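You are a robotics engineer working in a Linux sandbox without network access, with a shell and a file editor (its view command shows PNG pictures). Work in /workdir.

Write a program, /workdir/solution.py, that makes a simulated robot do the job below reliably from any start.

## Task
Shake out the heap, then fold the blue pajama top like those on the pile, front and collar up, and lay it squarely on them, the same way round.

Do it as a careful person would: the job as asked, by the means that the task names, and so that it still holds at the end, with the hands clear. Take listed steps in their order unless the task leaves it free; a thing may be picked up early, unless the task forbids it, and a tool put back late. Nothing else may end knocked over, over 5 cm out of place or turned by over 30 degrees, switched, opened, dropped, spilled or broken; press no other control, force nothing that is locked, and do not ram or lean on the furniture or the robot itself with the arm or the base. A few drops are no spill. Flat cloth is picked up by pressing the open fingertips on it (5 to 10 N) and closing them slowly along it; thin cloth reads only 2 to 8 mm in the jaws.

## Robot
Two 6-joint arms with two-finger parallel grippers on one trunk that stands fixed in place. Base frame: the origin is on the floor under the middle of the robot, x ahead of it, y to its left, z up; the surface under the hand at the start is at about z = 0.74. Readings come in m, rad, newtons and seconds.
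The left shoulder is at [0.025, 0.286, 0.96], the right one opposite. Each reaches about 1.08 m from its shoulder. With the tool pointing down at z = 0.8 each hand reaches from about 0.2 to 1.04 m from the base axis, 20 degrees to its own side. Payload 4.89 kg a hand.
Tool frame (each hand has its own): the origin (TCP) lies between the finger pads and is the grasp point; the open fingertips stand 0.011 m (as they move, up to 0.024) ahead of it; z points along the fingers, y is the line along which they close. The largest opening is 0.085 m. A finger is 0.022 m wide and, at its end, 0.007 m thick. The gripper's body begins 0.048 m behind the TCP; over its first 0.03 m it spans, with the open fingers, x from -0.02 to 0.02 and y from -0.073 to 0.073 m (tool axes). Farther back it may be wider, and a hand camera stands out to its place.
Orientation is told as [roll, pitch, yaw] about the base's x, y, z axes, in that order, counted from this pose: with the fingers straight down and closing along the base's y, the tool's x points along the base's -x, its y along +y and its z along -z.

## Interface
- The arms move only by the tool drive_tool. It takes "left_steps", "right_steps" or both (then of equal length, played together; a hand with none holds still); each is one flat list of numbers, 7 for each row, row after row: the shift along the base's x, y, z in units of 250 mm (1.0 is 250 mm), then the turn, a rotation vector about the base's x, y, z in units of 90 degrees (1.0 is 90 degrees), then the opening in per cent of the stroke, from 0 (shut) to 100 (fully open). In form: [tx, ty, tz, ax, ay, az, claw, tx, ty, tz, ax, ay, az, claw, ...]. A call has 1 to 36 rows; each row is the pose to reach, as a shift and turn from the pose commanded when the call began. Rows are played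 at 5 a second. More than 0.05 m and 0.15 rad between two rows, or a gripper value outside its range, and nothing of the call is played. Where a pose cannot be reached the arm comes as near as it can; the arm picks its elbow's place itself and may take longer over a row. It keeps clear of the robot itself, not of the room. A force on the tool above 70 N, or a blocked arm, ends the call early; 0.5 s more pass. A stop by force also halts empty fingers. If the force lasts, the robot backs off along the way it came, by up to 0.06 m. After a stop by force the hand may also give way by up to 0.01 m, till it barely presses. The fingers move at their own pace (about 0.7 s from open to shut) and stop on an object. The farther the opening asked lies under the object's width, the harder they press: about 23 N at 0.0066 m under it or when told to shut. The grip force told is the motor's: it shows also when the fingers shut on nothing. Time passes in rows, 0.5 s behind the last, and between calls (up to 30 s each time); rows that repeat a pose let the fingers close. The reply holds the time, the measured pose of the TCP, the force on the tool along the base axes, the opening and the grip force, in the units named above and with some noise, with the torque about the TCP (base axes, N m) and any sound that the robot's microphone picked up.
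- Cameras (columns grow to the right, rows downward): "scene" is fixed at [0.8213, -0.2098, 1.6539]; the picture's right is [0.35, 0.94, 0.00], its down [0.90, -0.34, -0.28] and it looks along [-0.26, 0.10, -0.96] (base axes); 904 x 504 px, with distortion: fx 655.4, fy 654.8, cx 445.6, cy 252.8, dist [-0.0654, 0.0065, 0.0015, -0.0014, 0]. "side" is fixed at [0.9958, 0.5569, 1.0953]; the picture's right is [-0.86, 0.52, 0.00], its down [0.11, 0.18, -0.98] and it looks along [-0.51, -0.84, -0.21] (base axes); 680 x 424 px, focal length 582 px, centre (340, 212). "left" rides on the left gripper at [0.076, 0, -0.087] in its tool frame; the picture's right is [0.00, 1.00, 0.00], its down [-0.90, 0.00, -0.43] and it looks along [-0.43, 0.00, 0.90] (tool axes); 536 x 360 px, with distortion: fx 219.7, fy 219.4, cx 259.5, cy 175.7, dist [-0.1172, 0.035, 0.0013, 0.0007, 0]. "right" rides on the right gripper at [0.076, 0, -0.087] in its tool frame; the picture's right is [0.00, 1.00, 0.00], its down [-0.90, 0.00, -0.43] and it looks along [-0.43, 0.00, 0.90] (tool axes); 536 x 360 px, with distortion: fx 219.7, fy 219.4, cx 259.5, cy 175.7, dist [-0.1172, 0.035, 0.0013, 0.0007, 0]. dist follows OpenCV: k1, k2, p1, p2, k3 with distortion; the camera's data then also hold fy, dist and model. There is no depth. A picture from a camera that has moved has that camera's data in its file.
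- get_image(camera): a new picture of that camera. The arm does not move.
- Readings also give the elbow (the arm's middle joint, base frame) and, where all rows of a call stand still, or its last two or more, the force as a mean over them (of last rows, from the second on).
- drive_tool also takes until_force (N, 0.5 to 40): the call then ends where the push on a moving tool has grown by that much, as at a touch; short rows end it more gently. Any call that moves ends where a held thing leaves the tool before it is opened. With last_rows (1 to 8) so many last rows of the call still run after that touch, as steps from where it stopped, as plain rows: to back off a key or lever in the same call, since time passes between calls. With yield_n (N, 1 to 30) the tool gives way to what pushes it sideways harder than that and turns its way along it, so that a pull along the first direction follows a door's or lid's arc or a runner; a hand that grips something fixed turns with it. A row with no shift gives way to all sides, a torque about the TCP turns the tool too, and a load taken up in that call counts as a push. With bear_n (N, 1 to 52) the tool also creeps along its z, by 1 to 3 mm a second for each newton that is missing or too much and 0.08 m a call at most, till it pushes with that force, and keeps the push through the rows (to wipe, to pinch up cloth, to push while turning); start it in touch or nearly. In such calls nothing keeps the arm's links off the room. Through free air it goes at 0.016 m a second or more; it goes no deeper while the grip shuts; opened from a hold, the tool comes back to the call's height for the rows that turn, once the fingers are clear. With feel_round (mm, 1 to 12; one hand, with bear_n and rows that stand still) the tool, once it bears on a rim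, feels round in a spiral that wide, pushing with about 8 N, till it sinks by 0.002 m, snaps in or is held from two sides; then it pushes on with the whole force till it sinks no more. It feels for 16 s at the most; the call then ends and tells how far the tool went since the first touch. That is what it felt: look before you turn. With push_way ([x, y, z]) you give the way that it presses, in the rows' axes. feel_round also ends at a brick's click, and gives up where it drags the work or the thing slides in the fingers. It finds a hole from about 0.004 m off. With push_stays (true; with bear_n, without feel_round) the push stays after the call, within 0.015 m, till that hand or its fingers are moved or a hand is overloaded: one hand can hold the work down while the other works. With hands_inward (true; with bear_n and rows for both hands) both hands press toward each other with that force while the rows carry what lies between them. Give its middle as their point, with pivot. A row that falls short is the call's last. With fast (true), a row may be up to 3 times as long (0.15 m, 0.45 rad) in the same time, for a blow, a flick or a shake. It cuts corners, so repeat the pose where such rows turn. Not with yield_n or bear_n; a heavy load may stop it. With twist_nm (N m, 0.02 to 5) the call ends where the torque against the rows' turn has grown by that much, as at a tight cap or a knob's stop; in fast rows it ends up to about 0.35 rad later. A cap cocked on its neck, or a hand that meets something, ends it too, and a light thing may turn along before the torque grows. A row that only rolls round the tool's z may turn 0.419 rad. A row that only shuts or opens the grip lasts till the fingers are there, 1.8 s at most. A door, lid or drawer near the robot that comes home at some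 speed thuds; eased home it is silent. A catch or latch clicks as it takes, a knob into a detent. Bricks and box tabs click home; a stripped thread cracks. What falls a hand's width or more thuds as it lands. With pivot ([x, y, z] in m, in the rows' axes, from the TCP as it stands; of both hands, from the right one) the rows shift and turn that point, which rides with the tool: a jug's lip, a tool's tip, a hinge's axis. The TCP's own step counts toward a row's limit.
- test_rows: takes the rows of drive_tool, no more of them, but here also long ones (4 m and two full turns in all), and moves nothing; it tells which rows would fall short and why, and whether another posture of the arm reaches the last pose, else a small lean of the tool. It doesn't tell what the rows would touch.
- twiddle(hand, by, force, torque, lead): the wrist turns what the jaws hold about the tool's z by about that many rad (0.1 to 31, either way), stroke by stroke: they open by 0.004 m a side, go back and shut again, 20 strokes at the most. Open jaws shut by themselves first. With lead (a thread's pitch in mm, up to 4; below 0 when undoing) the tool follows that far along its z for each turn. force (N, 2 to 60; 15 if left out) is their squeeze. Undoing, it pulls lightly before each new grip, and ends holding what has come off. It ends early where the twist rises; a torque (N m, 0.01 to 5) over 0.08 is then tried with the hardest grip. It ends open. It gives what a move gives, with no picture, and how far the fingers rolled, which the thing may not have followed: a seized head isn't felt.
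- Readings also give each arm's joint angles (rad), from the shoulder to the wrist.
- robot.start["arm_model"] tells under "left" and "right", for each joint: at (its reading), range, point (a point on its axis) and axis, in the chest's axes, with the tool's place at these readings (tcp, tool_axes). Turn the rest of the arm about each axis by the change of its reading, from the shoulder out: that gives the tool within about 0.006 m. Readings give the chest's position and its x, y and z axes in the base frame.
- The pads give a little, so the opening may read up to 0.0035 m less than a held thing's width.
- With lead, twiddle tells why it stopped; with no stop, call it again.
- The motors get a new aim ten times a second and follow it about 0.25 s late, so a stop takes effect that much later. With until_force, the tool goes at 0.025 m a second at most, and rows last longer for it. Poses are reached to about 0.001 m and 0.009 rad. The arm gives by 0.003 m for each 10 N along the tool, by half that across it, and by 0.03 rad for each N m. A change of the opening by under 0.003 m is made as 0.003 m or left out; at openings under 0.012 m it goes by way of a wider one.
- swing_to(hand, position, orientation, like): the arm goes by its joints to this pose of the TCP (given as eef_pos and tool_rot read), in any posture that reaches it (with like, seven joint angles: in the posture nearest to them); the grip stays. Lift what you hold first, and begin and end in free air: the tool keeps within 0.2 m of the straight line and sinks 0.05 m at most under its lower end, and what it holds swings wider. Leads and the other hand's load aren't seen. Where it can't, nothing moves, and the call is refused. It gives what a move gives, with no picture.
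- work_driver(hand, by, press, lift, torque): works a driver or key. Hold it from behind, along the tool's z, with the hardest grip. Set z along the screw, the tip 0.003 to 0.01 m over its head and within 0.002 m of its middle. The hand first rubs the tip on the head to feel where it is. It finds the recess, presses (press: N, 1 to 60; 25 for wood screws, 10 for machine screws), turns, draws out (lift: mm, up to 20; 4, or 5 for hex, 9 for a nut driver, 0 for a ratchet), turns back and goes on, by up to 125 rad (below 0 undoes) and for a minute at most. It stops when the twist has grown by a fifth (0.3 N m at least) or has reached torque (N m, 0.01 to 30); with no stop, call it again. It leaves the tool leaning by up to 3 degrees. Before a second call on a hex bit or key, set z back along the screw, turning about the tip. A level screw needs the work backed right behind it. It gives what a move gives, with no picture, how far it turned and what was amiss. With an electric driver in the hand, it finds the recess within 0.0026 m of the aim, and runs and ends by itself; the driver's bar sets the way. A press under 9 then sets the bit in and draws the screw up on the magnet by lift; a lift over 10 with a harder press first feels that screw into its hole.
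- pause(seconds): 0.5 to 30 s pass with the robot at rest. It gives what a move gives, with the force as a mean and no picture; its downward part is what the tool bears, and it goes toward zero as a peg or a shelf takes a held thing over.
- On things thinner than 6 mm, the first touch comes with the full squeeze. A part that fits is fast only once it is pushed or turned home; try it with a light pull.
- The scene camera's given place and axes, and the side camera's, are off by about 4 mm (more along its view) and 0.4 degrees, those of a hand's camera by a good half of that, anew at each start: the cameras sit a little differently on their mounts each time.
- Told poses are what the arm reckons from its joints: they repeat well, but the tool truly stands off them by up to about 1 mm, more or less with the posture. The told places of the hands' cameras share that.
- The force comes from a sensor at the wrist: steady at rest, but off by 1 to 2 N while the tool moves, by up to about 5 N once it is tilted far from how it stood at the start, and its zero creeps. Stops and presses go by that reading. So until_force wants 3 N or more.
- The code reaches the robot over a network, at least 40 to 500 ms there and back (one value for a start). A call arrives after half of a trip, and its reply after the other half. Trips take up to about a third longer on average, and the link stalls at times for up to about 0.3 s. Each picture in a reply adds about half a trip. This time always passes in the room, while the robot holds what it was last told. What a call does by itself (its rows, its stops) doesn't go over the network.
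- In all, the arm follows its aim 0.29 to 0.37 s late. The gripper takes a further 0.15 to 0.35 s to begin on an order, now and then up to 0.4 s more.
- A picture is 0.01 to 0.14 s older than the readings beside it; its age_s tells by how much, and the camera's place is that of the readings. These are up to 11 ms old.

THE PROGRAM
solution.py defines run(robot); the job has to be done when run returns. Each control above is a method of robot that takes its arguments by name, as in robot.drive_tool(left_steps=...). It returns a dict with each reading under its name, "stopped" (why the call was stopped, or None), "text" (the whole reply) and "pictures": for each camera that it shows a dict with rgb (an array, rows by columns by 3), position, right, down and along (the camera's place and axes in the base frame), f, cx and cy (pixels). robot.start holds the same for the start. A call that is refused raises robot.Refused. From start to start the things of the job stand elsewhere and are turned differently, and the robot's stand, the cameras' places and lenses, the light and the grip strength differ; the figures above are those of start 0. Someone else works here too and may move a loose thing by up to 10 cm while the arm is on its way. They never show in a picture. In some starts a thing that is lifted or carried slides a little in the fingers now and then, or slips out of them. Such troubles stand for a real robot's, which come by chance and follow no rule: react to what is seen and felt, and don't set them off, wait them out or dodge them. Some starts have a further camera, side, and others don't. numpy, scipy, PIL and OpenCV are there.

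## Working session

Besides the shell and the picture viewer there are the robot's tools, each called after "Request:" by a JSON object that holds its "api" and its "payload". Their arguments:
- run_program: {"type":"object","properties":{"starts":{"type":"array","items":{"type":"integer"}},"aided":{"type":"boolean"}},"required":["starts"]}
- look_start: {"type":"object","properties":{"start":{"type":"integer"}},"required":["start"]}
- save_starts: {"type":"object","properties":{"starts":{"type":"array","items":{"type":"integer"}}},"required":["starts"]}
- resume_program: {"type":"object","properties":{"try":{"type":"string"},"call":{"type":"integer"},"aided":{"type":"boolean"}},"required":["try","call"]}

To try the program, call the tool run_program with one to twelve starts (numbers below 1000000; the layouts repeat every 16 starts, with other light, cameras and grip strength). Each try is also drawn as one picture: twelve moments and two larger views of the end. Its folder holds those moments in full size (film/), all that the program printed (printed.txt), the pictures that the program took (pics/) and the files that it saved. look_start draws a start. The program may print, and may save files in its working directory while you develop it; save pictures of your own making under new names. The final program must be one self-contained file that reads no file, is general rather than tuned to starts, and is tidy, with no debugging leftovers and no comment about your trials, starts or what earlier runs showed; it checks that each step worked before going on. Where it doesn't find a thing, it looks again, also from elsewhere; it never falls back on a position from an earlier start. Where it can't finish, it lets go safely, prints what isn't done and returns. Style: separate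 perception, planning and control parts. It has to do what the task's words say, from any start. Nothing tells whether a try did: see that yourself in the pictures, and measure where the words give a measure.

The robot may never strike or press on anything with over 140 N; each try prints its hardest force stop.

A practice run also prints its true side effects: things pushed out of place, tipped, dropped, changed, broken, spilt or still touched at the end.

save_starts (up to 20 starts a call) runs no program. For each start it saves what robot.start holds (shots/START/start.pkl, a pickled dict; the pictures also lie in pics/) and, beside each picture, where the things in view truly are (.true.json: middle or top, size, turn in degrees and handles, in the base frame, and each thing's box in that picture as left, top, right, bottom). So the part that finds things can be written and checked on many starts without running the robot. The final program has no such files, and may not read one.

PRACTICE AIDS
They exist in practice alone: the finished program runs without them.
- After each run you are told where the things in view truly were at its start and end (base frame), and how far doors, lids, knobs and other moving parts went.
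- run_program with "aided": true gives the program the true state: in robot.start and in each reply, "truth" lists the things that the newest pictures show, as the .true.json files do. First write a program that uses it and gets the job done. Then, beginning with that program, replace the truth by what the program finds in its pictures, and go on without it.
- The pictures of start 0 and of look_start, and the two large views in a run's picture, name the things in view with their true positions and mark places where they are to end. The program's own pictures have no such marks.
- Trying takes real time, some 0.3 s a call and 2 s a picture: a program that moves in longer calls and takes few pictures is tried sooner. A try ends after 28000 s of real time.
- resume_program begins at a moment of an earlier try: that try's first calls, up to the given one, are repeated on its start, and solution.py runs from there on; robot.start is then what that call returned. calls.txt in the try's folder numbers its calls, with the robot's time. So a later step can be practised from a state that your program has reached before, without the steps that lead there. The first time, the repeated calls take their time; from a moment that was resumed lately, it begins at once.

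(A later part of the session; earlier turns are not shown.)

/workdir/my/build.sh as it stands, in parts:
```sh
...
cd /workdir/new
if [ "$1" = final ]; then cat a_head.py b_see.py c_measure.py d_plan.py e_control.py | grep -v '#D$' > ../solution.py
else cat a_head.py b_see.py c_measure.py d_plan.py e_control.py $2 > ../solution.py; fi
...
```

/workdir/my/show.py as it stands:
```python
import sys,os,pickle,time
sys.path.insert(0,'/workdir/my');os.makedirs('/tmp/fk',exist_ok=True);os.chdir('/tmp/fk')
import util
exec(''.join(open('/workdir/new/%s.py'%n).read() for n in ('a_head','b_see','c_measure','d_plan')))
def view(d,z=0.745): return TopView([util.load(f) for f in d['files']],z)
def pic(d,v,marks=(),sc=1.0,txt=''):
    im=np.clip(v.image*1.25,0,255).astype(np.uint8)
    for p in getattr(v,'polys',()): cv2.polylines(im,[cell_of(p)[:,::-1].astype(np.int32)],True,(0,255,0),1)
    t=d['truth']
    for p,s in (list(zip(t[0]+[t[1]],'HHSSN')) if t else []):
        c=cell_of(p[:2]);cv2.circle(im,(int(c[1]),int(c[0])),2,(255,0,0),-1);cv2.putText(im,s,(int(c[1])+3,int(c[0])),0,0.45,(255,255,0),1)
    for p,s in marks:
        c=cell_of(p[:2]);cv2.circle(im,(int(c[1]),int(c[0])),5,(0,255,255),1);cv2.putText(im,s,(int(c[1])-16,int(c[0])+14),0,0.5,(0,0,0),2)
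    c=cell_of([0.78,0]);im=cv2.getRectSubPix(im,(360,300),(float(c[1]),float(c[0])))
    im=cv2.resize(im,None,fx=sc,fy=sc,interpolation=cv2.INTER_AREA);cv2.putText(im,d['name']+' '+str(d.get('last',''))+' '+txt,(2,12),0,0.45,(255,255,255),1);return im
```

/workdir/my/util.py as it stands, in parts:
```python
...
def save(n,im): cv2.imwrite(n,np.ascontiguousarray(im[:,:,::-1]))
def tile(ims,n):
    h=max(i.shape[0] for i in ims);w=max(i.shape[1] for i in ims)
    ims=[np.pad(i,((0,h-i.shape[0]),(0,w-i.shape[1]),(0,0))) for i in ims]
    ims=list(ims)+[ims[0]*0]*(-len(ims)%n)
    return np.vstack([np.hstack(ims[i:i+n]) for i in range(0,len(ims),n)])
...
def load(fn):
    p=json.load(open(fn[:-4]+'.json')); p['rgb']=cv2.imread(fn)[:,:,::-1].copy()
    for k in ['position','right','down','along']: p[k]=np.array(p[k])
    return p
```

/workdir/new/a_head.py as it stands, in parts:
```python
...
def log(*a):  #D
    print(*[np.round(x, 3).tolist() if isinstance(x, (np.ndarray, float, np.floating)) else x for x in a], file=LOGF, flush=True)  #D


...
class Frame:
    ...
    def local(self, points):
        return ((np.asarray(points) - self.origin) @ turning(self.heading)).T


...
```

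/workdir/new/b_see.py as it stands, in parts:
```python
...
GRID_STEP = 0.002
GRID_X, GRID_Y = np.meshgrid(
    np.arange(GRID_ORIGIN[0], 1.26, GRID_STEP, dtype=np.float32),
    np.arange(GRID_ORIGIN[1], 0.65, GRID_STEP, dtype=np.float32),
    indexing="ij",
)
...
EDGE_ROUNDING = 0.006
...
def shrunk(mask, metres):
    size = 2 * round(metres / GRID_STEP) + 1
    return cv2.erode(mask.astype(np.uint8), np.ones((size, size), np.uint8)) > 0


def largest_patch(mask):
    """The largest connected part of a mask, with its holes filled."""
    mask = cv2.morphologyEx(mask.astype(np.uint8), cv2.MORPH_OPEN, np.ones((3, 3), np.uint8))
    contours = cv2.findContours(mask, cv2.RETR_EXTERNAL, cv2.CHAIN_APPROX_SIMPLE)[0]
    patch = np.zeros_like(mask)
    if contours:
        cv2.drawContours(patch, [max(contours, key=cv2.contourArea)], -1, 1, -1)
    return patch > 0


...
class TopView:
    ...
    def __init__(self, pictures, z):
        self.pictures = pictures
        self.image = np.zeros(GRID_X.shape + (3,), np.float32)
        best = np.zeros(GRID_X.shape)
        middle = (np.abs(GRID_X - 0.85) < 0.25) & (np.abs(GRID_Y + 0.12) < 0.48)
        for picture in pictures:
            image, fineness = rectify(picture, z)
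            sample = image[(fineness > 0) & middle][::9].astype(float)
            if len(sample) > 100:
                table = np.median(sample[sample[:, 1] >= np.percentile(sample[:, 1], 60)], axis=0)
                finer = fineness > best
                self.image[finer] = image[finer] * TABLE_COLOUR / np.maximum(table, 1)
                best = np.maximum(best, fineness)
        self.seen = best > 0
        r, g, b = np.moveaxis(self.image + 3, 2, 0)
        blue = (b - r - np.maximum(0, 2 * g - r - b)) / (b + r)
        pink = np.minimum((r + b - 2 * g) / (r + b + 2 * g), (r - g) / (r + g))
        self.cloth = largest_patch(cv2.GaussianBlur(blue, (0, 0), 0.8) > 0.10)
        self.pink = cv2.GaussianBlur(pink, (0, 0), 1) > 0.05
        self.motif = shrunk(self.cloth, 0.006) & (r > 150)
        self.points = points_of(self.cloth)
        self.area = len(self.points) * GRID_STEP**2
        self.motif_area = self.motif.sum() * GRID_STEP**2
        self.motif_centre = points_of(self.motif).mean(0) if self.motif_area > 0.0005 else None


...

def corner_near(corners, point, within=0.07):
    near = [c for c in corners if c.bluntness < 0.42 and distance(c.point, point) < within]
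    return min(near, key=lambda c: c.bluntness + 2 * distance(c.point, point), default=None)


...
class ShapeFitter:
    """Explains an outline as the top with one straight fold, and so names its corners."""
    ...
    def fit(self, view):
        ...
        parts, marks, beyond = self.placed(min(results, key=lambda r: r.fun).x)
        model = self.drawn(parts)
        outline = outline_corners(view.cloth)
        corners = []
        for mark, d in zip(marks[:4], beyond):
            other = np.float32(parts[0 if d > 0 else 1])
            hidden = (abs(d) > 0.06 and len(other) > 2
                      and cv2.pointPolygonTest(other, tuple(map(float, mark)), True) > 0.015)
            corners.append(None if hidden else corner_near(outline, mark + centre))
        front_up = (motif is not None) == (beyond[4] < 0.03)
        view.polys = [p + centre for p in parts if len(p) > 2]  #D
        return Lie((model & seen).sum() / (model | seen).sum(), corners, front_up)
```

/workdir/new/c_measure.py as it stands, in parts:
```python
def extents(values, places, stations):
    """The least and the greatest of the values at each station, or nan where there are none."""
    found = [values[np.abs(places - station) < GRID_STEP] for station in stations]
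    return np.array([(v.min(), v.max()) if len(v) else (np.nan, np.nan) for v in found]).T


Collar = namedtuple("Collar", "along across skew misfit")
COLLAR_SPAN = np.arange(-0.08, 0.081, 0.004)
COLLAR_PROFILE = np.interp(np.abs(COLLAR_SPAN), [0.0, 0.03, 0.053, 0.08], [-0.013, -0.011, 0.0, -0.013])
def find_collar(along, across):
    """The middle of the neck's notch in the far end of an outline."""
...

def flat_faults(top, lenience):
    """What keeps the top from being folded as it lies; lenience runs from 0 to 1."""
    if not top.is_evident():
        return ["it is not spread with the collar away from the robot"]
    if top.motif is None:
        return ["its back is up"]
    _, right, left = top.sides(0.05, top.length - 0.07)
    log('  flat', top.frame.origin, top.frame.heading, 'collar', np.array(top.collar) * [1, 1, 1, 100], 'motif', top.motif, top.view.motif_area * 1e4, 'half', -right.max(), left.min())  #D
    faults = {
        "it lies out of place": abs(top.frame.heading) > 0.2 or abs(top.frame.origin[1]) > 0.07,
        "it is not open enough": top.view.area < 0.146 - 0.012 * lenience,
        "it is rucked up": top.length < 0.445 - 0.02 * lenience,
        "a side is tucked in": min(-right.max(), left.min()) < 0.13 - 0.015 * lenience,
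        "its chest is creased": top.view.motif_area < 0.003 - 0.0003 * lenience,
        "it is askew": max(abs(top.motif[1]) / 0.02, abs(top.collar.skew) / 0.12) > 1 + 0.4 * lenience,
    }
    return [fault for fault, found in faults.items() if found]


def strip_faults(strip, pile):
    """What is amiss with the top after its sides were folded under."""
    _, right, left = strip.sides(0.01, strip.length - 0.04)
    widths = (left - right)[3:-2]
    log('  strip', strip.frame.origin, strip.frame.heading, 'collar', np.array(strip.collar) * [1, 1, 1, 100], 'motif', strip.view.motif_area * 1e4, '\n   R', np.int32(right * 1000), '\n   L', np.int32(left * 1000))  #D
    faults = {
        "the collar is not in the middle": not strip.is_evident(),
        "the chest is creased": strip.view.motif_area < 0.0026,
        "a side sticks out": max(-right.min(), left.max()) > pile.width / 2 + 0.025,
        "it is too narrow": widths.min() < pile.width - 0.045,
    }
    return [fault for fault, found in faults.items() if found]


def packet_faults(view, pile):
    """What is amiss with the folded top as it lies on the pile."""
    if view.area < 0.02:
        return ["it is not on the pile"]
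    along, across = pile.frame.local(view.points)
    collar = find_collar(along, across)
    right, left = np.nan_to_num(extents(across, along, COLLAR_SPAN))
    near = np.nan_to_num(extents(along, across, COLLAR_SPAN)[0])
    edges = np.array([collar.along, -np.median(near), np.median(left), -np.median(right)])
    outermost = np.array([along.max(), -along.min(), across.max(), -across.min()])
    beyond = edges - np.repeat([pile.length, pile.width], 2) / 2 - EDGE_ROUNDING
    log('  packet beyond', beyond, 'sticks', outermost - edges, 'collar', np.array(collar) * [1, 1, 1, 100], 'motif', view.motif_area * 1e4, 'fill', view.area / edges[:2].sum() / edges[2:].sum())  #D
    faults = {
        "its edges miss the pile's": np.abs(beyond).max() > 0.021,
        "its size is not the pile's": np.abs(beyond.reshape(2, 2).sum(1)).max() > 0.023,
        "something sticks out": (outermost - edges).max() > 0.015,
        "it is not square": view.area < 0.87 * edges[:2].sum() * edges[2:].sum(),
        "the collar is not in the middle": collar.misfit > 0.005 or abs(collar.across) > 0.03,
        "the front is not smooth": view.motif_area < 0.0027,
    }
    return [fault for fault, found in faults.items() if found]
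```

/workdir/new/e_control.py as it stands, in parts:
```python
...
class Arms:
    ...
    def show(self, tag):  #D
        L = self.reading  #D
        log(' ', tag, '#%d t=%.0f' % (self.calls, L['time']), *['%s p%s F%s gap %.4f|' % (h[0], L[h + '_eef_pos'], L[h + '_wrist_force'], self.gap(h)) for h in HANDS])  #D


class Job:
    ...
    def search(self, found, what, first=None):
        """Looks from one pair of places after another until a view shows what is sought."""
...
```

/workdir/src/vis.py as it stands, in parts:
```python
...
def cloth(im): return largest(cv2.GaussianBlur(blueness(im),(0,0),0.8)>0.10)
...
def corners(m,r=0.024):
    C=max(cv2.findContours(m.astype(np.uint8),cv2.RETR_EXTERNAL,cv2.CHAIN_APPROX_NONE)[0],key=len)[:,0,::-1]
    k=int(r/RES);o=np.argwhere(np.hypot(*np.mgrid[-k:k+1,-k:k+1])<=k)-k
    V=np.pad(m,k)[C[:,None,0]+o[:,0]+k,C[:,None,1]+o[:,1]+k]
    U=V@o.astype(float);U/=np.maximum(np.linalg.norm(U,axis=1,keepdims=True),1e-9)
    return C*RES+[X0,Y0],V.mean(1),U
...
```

View /workdir/my/m0.png

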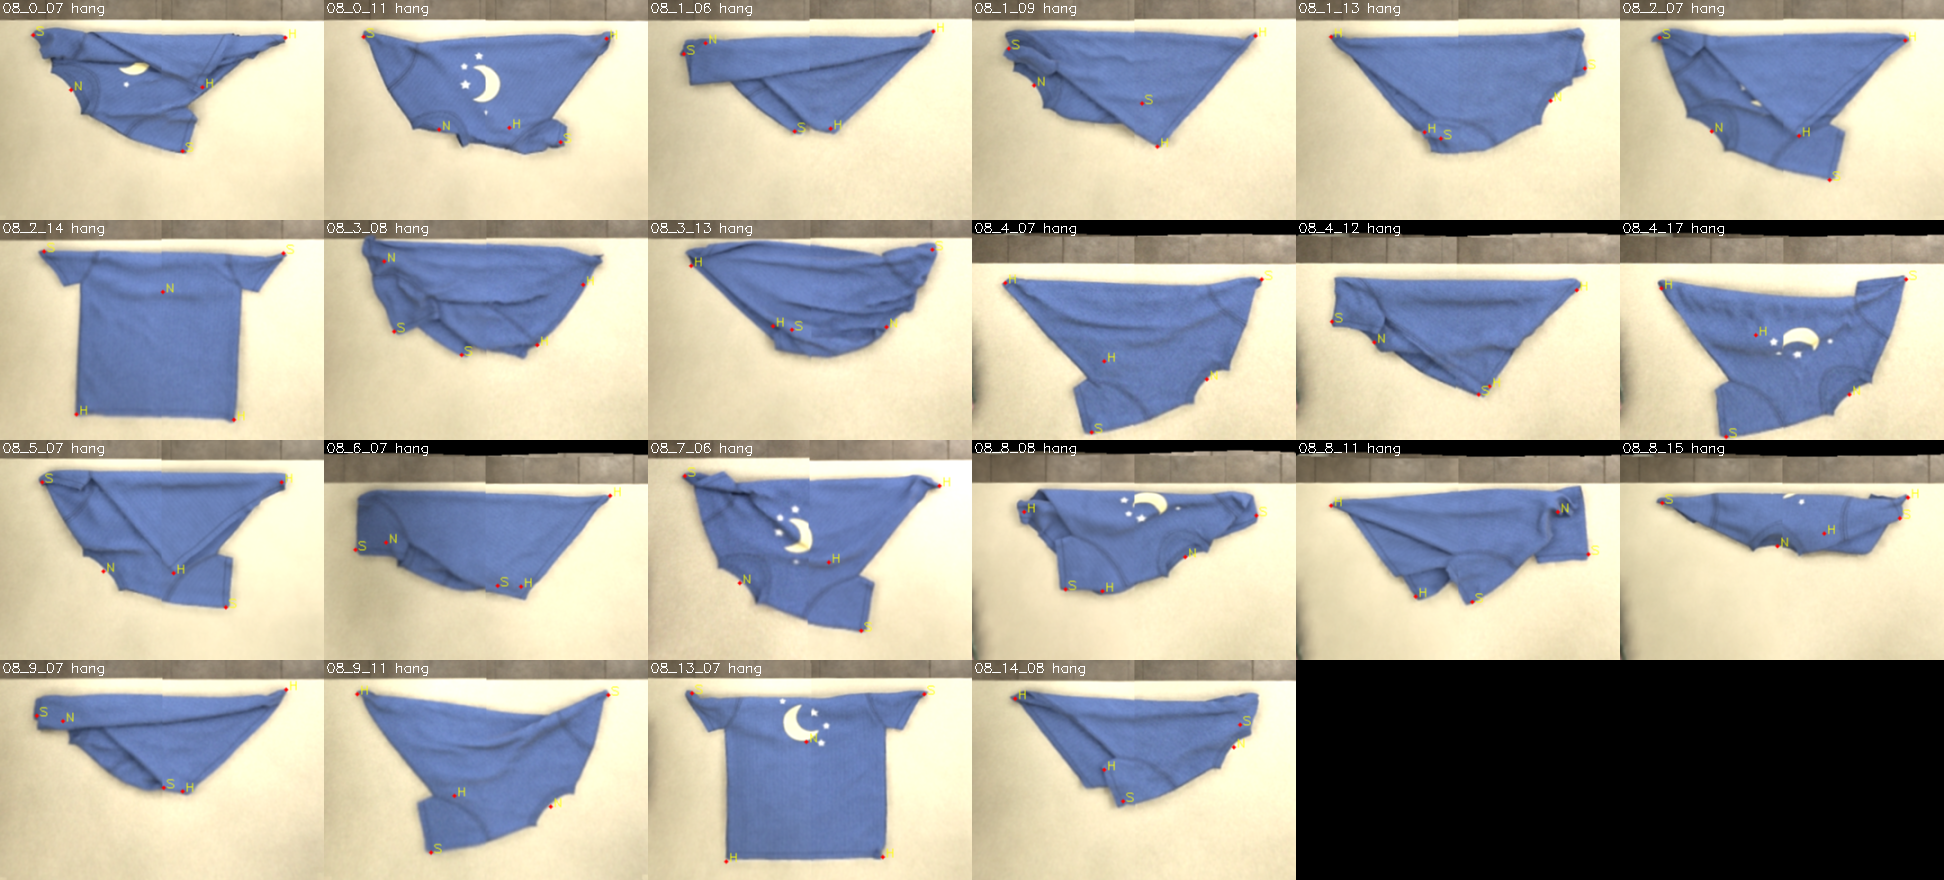

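```bash
cd /workdir/my; python3 - <<'E'
exec(open('/workdir/my/show.py').read())
D=[d for d in pickle.load(open('/workdir/my/set_008.pkl','rb')) if d['tag']=='open' and d['last'] not in (None,'mishap')]
F=ShapeFitter();ims=[]
for d in D:
    v=view(d);L=F.fit(v)
    cs=L.corners if L.front_up else L.corners[::-1]
    ims.append(pic(d,v,[(c.point,n) for c,n in zip(cs,['h0','s1','s2','h3']) if c],sc=0.8,txt='%.2f %s'%(L.match,'F' if L.front_up else 'B')))
print(len(ims))
util.save('/workdir/my/m0.png',util.tile(ims[:35],7));util.save('/workdir/my/m1.png',util.tile(ims[35:],7))
E
```

```text
64
```

View /workdir/my/m0.png

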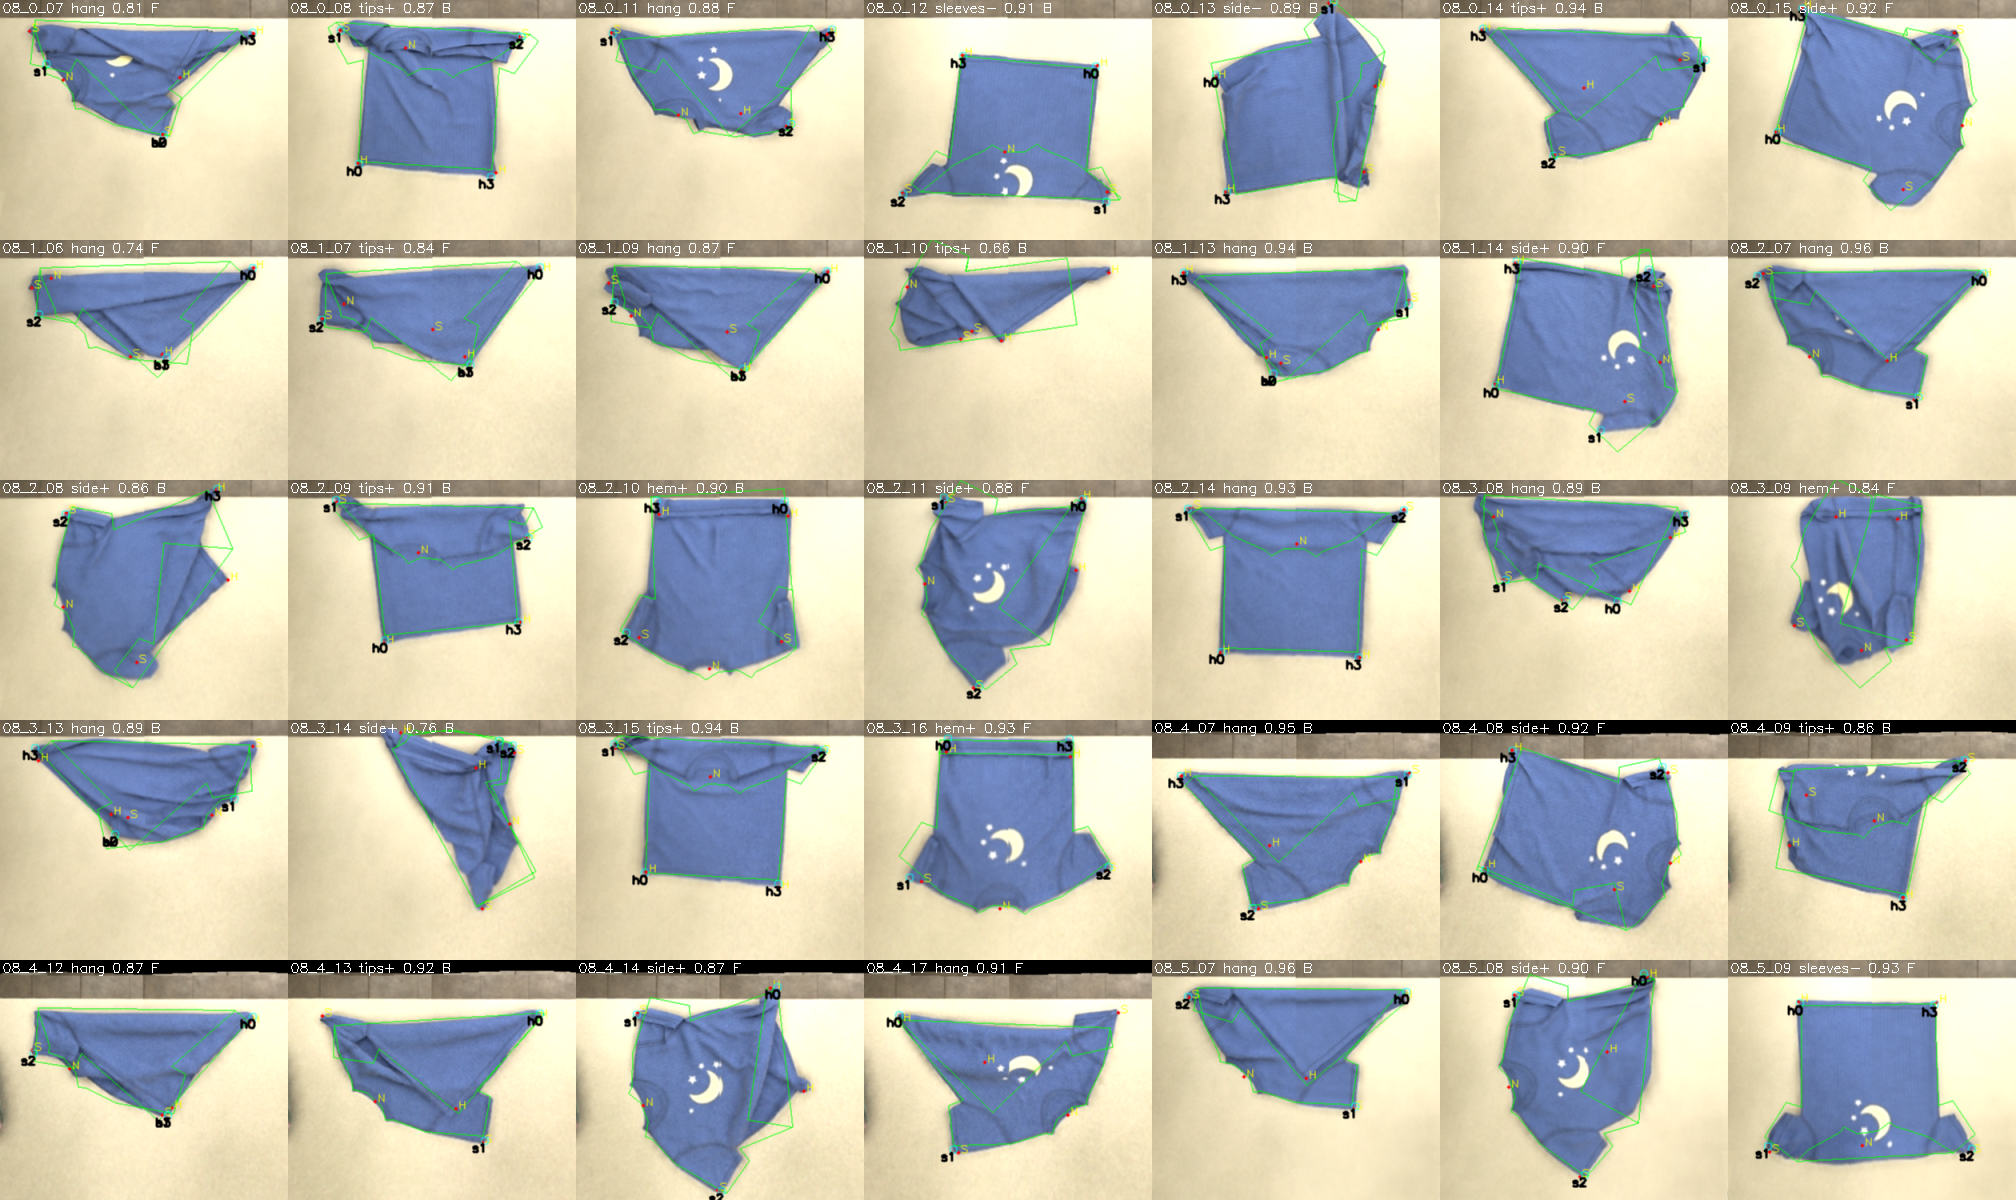

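View /workdir/my/m1.png

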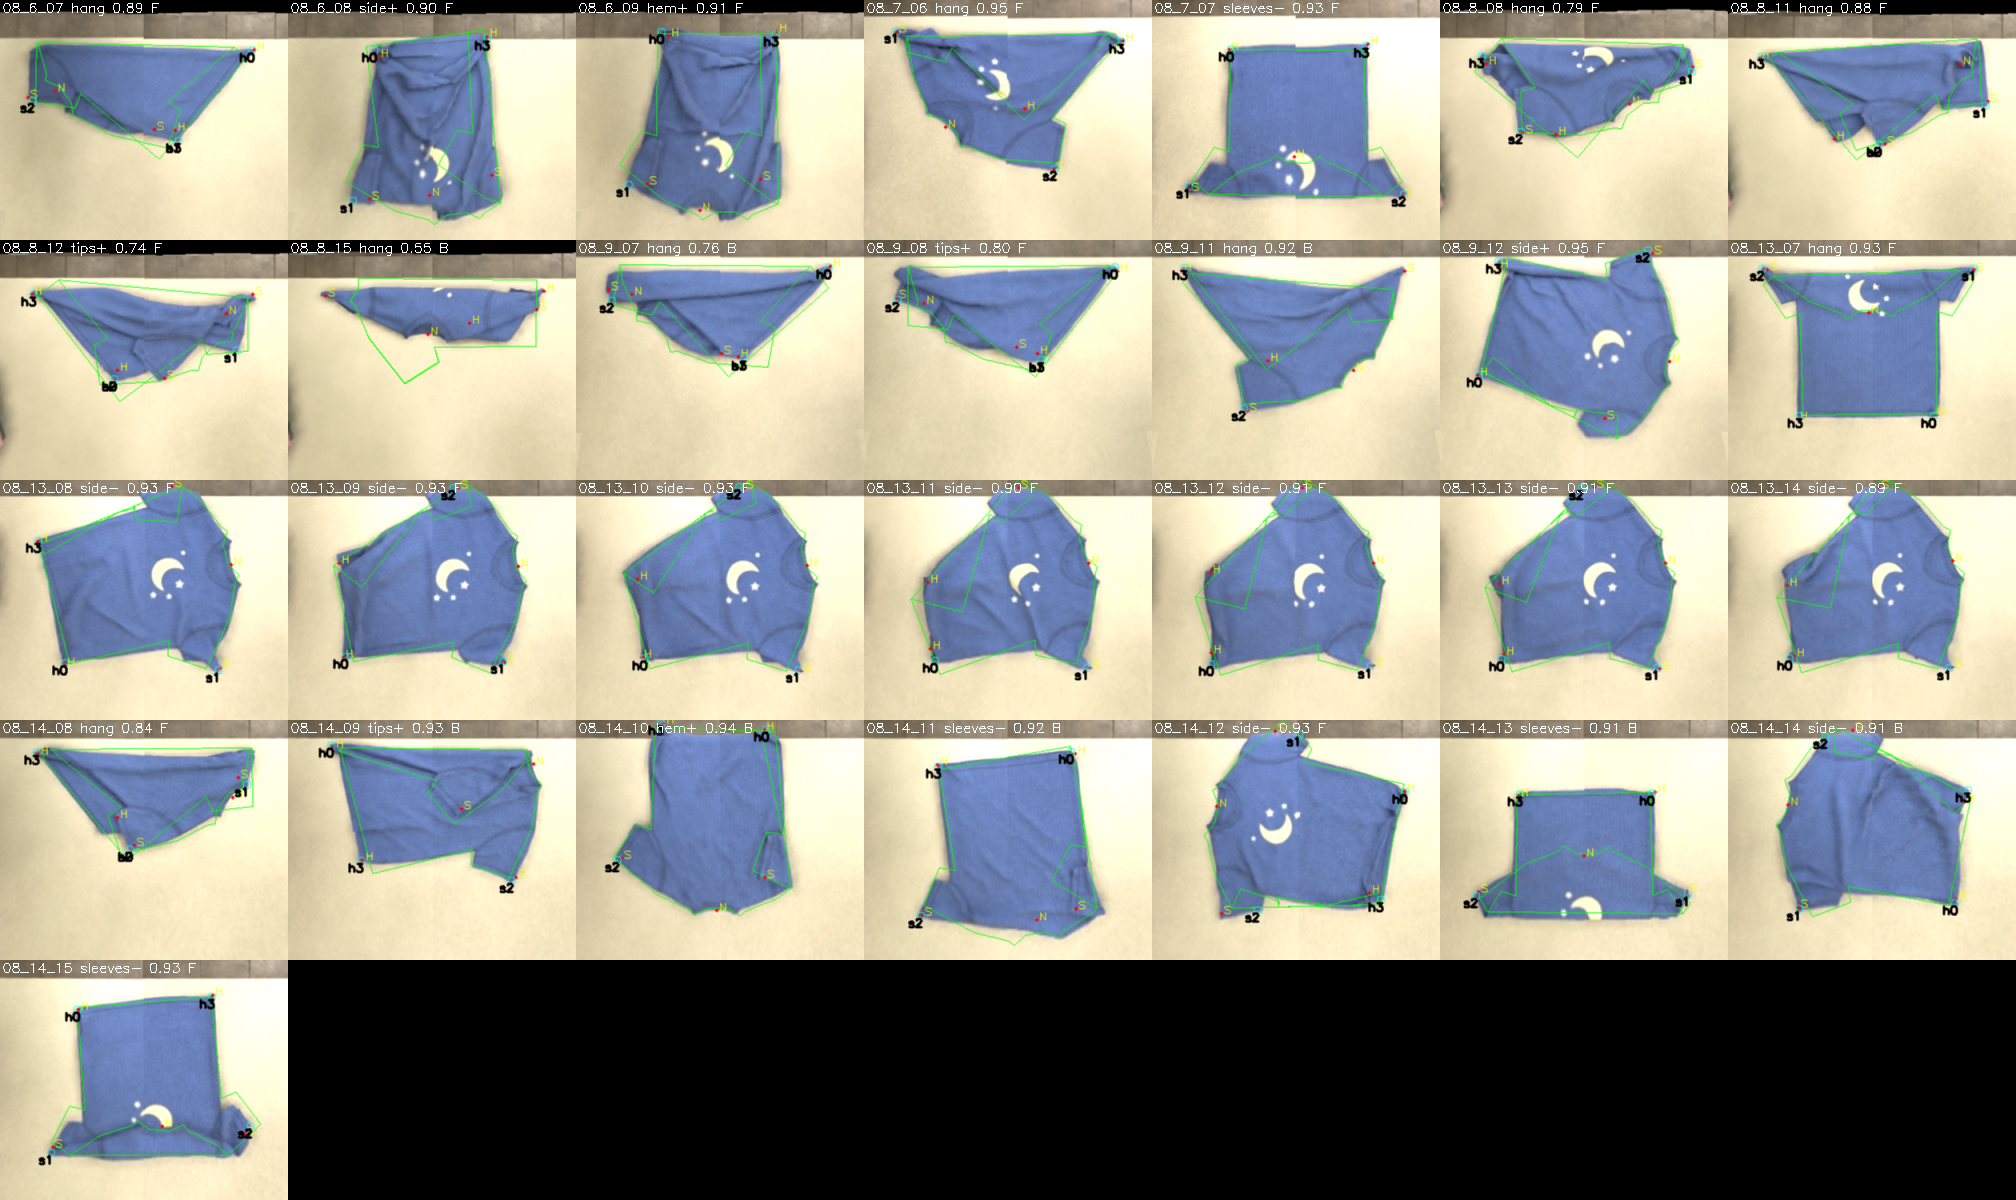

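```bash
cd /workdir/my; python3 - <<'E'
exec(open('/workdir/my/show.py').read())
D=[d for d in pickle.load(open('/workdir/my/set_008.pkl','rb'))+pickle.load(open('/workdir/my/set.pkl','rb'))]
seen=set()
for d in D:
    k=d['files'][0].split('/')[3]
    if k in seen: continue
    v=view(d)
    if v.motif_area<0.0025: continue
    seen.add(k)
    r,g,b=np.moveaxis(v.image+3,2,0);y=cv2.GaussianBlur((g-b)/(g+b),(0,0),0.8)
    m=shrunk(v.motif,0.003)
    ring=(cv2.dilate(v.cloth.astype(np.uint8),np.ones((31,31)))>0)&~v.cloth&v.seen&(GRID_X>0.58)
    floor=v.seen&(GRID_X<0.5)
    print(k,np.percentile(y[m],[10,50,90]).round(3),np.median(v.image[m],0).round(),'ring',np.percentile(y[ring],[50,99,100]).round(3),'floor',np.percentile(y[floor],[50,100]).round(3),np.percentile(g[floor],[50,100]).round())
E
```

```text
008_start0 [0.138 0.158 0.161] [263. 251. 181.] ring [0.08  0.087 0.095] floor [0.075 0.122] [111. 153.]
008_start1 [0.134 0.158 0.167] [241. 242. 174.] ring [0.082 0.093 0.098] floor [0.071 0.117] [118. 171.]
008_start2 [0.129 0.16  0.172] [255. 241. 173.] ring [0.08  0.093 0.096] floor [0.073 0.12 ] [111. 167.]
008_start3 [0.146 0.171 0.179] [220. 206. 144.] ring [0.082 0.098 0.104] floor [0.074 0.121] [104. 149.]Traceback (most recent call last):
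  File "<stdin>", line 14, in <module>
    return _quantile_unchecked(
        a, q, axis, out, overwrite_input, method, keepdims, weights)
    return _ureduce(a,
                    func=_quantile_ureduce_func,
    ...<5 lines>...
                    overwrite_input=overwrite_input,
                    method=method)
    r = func(a, **kwargs)
    result = _quantile(arr,
                       quantiles=q,
    ...<2 lines>...
                       out=out,
                       weights=wgt)
    slices_having_nans = np.isnan(arr[-1, ...])
                                  ~~~^^^^^^^^^
IndexError: index -1 is out of bounds for axis 0 with size 0
```

```bash
cd /workdir/new; cp -r /workdir/new /workdir/my/new_008; python3 - <<'E'
import re
def sub(f,a,b,n=1):
    s=open(f).read();assert s.count(a)>=1,(f,a);open(f,'w').write(s.replace(a,b) if n==0 else s.replace(a,b,n))
# ---- perception
sub('b_see.py','''def largest_patch(mask):''','''def grown(mask, metres):
    return ~shrunk(~mask, metres)


def largest_patch(mask):''')
sub('b_see.py','''        self.cloth = largest_patch(cv2.GaussianBlur(blue, (0, 0), 0.8) > 0.10)
        self.pink = cv2.GaussianBlur(pink, (0, 0), 1) > 0.05
        self.motif = shrunk(self.cloth, 0.006) & (r > 150)
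''','''        blue = cv2.GaussianBlur(blue, (0, 0), 0.8) > 0.10
        moon = (cv2.GaussianBlur((g - b) / (g + b), (0, 0), 0.8) > 0.125) & (g > 175) & grown(blue, 0.016)
        self.cloth = largest_patch(blue | grown(moon, 0.004))
        self.pink = cv2.GaussianBlur(pink, (0, 0), 1) > 0.05
        self.motif = shrunk(self.cloth, 0.006) & (r > 150)
''')
sub('b_see.py','if self.motif_area > 0.0005 else None','if self.motif_area > 0.0002 else None')
sub('b_see.py','''def corner_near(corners, point, within=0.07):''','''def corner_near(corners, point, within):''')
sub('b_see.py','''corners.append(None if hidden else corner_near(outline, mark + centre))''','''corners.append(None if hidden else corner_near(outline, mark + centre, 0.07)
                           or corner_near(outline, mark + centre, 0.1))''')
sub('c_measure.py','''COLLAR_SPAN = np.arange(-0.08, 0.081, 0.004)''','''COLLAR_SPAN = np.arange(-0.072, 0.073, 0.004)''')
sub('c_measure.py','''        "it is rucked up": top.length < 0.445 - 0.02 * lenience,''','''        "it is rucked up": top.length < LEAST_LENGTH - 0.006 * lenience,''')
sub('c_measure.py','''def flat_faults(top, lenience):''','''# A top that measures less from hem to collar has a roll in its hem or a pleat across it.
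LEAST_LENGTH = 0.452


def flat_faults(top, lenience):''')
sub('c_measure.py','''widths.min() < pile.width - 0.045''','''widths.min() < pile.width - 0.052''')
s=open('c_measure.py').read();i=s.index('def packet_faults');j=s.index('\n\n# =====') if '# =====' in s[i:] else len(s)
print(repr(s[j:j+200]))
s=s[:i]+'''def packet_faults(view, pile):
    """What is amiss with the folded top as it lies on the pile."""
    if view.area < 0.02 or largest_patch(view.pink).sum() * GRID_STEP**2 > 0.008:
        return ["it is not on the pile"]
    along, across = pile.frame.local(view.points)
    collar = find_collar(along, across)
    near, far = np.nan_to_num(extents(along, across, np.arange(-0.07, 0.071, 0.004)))
    right, left = np.nan_to_num(extents(across, along, np.arange(-0.1, 0.101, 0.004)))
    edges = np.array([np.percentile(side, 75) for side in (far, -near, left, -right)])
    outermost = np.array([along.max(), -along.min(), across.max(), -across.min()])
    beyond = edges - np.repeat([pile.length, pile.width], 2) / 2 - EDGE_ROUNDING
    log('  packet beyond', beyond, 'sticks', outermost - edges, 'collar', np.array(collar) * [1, 1, 1, 100], 'motif', view.motif_area * 1e4, 'fill', view.area / edges[:2].sum() / edges[2:].sum(), '\\n   R', np.int32(right * 1000)[::3], '\\n   L', np.int32(left * 1000)[::3])  #D
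    faults = {
        "its edges miss the pile's": np.abs(beyond).max() > 0.021,
        "its size is not the pile's": np.abs(beyond.reshape(2, 2).sum(1)).max() > 0.023,
        "something sticks out": (outermost - edges).max() > 0.015,
        "it is not square": view.area < 0.85 * edges[:2].sum() * edges[2:].sum(),
        "the collar is not in the middle": collar.misfit > 0.007 or abs(collar.across) > 0.03,
        "the front is not smooth": view.motif_area < 0.0027,
    }
    return [fault for fault, found in faults.items() if found]

'''
open('c_measure.py','w').write(s)
E
tail -5 c_measure.py; head -8 d_plan.py; diff <(tail -3 /workdir/my/new_008/c_measure.py) <(tail -3 c_measure.py)
```

```text
''
        "the collar is not in the middle": collar.misfit > 0.007 or abs(collar.across) > 0.03,
        "the front is not smooth": view.motif_area < 0.0027,
    }
    return [fault for fault, found in faults.items() if found]

# ======================================================================================
# Planning
# ======================================================================================

# Where a hand is to be; None leaves that part as it is. The opening is in metres.
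Aim = namedtuple("Aim", "position rotation opening", defaults=(None, None, None))
# Aims by hand, and the longest step of a row on the way there. With no aims it is a short halt.
Waypoint = namedtuple("Waypoint", "aims step", defaults=(0.11,))
0a1
>     }
2d2
< 
```

```bash
cd /workdir/runs; python3 - <<'E'
import re,glob
rows=[]
for s in (7,5,9,0,2):
    T={int(l.split()[0]):float(l.split()[1]) for l in open(f'008_start{s}/calls.txt')}
    for l in open(f'008_start{s}/log.txt'):
        if l.startswith('  pinch '): g=l.strip()[6:]
        if l.startswith('  pinched'):
            c=int(re.search(r'#(\d+)',l)[1]);F=re.findall(r'F\[.*?, .*?, (.*?)\] gap (\S+?)\|',l)
            rows.append((round(T[c]-T[c-1],1),s,g,F))
for r in sorted(rows): print(*r)
E
```

```text
4.4 0 ('left', [0.712, 0.079, -1.006, 0.0]) [('7.2', '0.0048'), ('-0.1', '0.0036')]
4.4 0 ('right', [0.758, -0.016, -1.13, 0.0]) [('0.1', '0.0044'), ('7.8', '0.0048')]
4.6 7 ('left', [0.886, 0.109, 0.524, 0.0]) ('right', [0.565, -0.262, 1.144, 0.0]) [('5.5', '0.0036'), ('2.4', '0.0045')]
4.8 5 ('left', [0.777, 0.107, 1.174, 0.0]) [('6.8', '0.0051'), ('-0.4', '0.0040')]
4.9 0 ('left', [0.711, 0.148, -1.491, 0.0]) [('6.0', '0.0036'), ('0.6', '0.0024')]
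4.9 2 ('left', [0.821, 0.07, -1.73, 0.0]) [('4.1', '0.0032'), ('0.3', '0.0035')]
4.9 9 ('right', [0.656, -0.049, 1.333, 0.0]) [('-0.5', '0.0043'), ('6.5', '0.0040')]
5.0 2 ('left', [0.723, 0.139, 1.265, 0.0]) [('4.8', '0.0041'), ('0.4', '0.0041')]
5.1 7 ('right', [0.848, 0.003, 0.073, 0.0]) [('-0.3', '0.0852'), ('6.3', '0.0063')]
5.1 9 ('left', [0.765, 0.05, -1.395, 0.0]) [('6.7', '0.0037'), ('-0.2', '0.0047')]
5.1 9 ('right', [0.748, -0.104, 1.484, 0.0]) [('0.2', '0.0031'), ('11.4', '0.0065')]
5.1 9 ('right', [0.881, -0.061, 0.411, 0.0]) [('-0.2', '0.0853'), ('3.5', '0.0000')]
5.2 0 ('right', [0.847, -0.14, -0.361, 0.0]) [('0.1', '0.0852'), ('7.9', '0.0048')]
5.2 2 ('right', [0.702, -0.083, 1.24, 0.0]) [('-0.3', '0.0027'), ('7.3', '0.0041')]
5.2 7 ('left', [0.776, 0.066, -1.548, 0.15]) ('right', [0.779, -0.071, 1.593, 0.15]) [('7.0', '0.0075'), ('8.9', '0.0072')]
5.4 5 ('left', [0.57, 0.261, -0.989, 0.0]) ('right', [0.835, 0.134, 0.908, 0.25]) [('10.1', '0.0051'), ('4.7', '0.0040')]
5.5 5 ('left', [0.754, 0.028, -1.705, 0.0]) [('14.0', '0.0056'), ('-0.2', '0.0048')]
6.0 0 ('right', [0.552, -0.21, 1.77, 0.0]) [('-0.5', '0.0852'), ('7.9', '0.0040')]
6.0 9 ('left', [0.56, 0.259, -0.843, 0.0]) ('right', [0.617, -0.26, -0.613, 0.0]) [('4.7', '0.0037'), ('11.4', '0.0040')]
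6.2 2 ('right', [0.835, -0.172, -0.582, 0.0]) [('0.1', '0.0853'), ('10.8', '0.0049')]
6.3 9 ('right', [0.691, -0.196, 0.92, 0.0]) [('0.1', '0.0853'), ('10.8', '0.0053')]
6.6 9 ('left', [0.566, -0.263, -1.818, 0.0]) [('7.6', '0.0047'), ('-0.8', '0.0853')]
8.4 5 ('left', [0.777, 0.066, -1.577, 0.15]) ('right', [0.776, -0.069, 1.564, 0.15]) [('4.4', '0.0077'), ('9.1', '0.0083')]
8.5 9 ('left', [0.771, 0.084, -1.56, 0.15]) ('right', [0.773, -0.056, 1.582, 0.15]) [('9.6', '0.0071'), ('8.5', '0.0068')]
8.6 7 ('left', [0.698, 0.028, 1.131, 0.0]) [('6.6', '0.0039'), ('-0.6', '0.0051')]
8.6 7 ('right', [0.681, -0.152, 1.616, 0.0]) [('-0.4', '0.0036'), ('2.5', '0.0045')]
8.8 2 ('right', [0.773, -0.024, -1.078, 0.0]) [('-0.4', '0.0035'), ('8.4', '0.0043')]
8.9 7 ('left', [0.568, -0.096, -0.008, 0.0]) ('right', [0.97, -0.099, -0.008, 0.3]) [('7.0', '0.0036'), ('3.7', '0.0036')]
9.0 5 ('right', [0.755, 0.065, -0.555, 0.0]) [('-0.6', '0.0045'), ('4.8', '0.0045')]
9.1 0 ('left', [0.624, 0.044, -1.087, 0.0]) [('11.2', '0.0048'), ('0.0', '0.0040')]
9.1 2 ('left', [0.641, 0.053, -1.291, 0.0]) [('11.7', '0.0041'), ('-0.1', '0.0041')]
9.1 7 ('left', [0.976, 0.083, -0.008, 0.35]) ('right', [0.564, 0.087, -0.008, 0.0]) [('4.4', '0.0036'), ('6.5', '0.0045')]
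9.1 9 ('left', [0.674, 0.131, -0.988, 0.0]) [('7.0', '0.0037'), ('-0.3', '0.0037')]
9.2 0 ('right', [0.74, -0.087, 1.233, 0.0]) [('-0.1', '0.0044'), ('6.1', '0.0044')]
9.2 2 ('left', [0.827, 0.197, 0.137, 0.0]) ('right', [0.868, -0.102, 0.137, 0.0]) [('5.4', '0.0049'), ('5.3', '0.0049')]
9.3 2 ('left', [0.569, 0.263, -1.268, 0.0]) ('right', [0.859, 0.103, 0.799, 0.25]) [('1.7', '0.0041'), ('4.3', '0.0043')]
9.3 5 ('left', [0.57, -0.089, -0.032, 0.0]) ('right', [0.968, -0.102, -0.032, 0.3]) [('5.9', '0.0040'), ('5.3', '0.0045')]
9.4 0 ('left', [0.691, 0.093, -1.828, 0.0]) [('5.0', '0.0064'), ('-0.2', '0.0040')]
9.4 0 ('left', [0.784, 0.161, 1.203, 0.0]) ('right', [0.565, -0.25, 1.52, 0.0]) [('6.6', '0.0072'), ('4.9', '0.0048')]
9.4 0 ('left', [0.854, -0.067, -0.494, 0.15]) ('right', [0.561, -0.236, 1.044, 0.0]) [('3.2', '0.0040'), ('1.1', '0.0040')]
9.4 2 ('left', [0.568, -0.086, -0.008, 0.0]) ('right', [0.922, -0.089, -0.008, 0.15]) [('11.1', '0.0024'), ('4.7', '0.0035')]
9.4 2 ('left', [0.911, 0.139, -0.041, 0.0]) ('right', [0.899, -0.168, -0.041, 0.0]) [('3.8', '0.0057'), ('5.9', '0.0049')]
9.4 5 ('left', [0.968, 0.078, -0.032, 0.3]) ('right', [0.566, 0.091, -0.032, 0.0]) [('4.0', '0.0035'), ('4.6', '0.0035')]
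9.4 7 ('left', [0.607, 0.158, 0.03, 0.0]) ('right', [0.615, -0.144, 0.03, 0.0]) [('6.7', '0.0039'), ('6.3', '0.0045')]
9.4 9 ('left', [0.568, -0.077, 0.013, 0.0]) ('right', [0.976, -0.071, 0.013, 0.35]) [('7.6', '0.0040'), ('3.2', '0.0040')]
9.4 9 ('left', [0.958, 0.109, 0.013, 0.25]) ('right', [0.582, 0.104, 0.013, 0.0]) [('6.6', '0.0040'), ('7.8', '0.0040')]
9.5 0 ('left', [0.97, 0.235, 0.642, 0.2]) ('right', [0.658, 0.207, -0.813, 0.0]) [('7.5', '0.0060'), ('6.6', '0.0040')]
9.7 5 ('left', [0.604, 0.138, -0.012, 0.0]) ('right', [0.6, -0.162, -0.012, 0.0]) [('3.5', '0.0045'), ('4.9', '0.0061')]
9.7 9 ('left', [0.889, -0.118, -0.758, 0.4]) ('right', [0.56, -0.263, 0.955, 0.0]) [('6.1', '0.0040'), ('5.5', '0.0040')]
9.8 0 ('left', [0.802, 0.042, 0.477, 0.0]) ('right', [0.56, -0.268, 1.34, 0.0]) [('6.1', '0.0040'), ('5.2', '0.0044')]
9.9 0 ('left', [0.537, 0.066, -1.746, 0.0]) ('right', [0.947, -0.159, -0.785, 0.25]) [('10.3', '0.0036'), ('3.7', '0.0040')]
9.9 2 ('left', [0.549, 0.151, -0.631, 0.0]) ('right', [0.886, 0.181, 0.987, 0.6]) [('9.6', '0.0049'), ('4.9', '0.0041')]
10.0 5 ('right', [0.741, -0.241, -1.176, 0.0]) [('0.4', '0.0851'), ('6.4', '0.0061')]
10.1 2 ('right', [0.545, 0.181, -0.392, 0.0]) [('-0.5', '0.0853'), ('4.8', '0.0035')]
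10.1 9 ('left', [0.554, -0.205, -1.738, 0.0]) ('right', [0.802, -0.247, 1.403, 0.0]) [('5.6', '0.0028'), ('8.7', '0.0047')]
10.5 0 ('right', [0.804, -0.219, -1.251, 0.0]) [('-0.3', '0.0852'), ('6.4', '0.0028')]
13.2 2 ('left', [0.918, 0.088, -0.008, 0.1]) ('right', [0.552, 0.091, -0.008, 0.0]) [('4.0', '0.0043'), ('10.8', '0.0065')]
13.6 2 ('left', [0.944, 0.014, -1.327, 0.5]) ('right', [0.571, -0.179, 1.313, 0.0]) [('2.4', '0.0041'), ('5.0', '0.0051')]
14.5 5 ('left', [1.001, -0.003, -0.145, 0.65]) ('right', [0.575, -0.154, 1.149, 0.0]) [('4.6', '0.0040'), ('10.3', '0.0061')]
```

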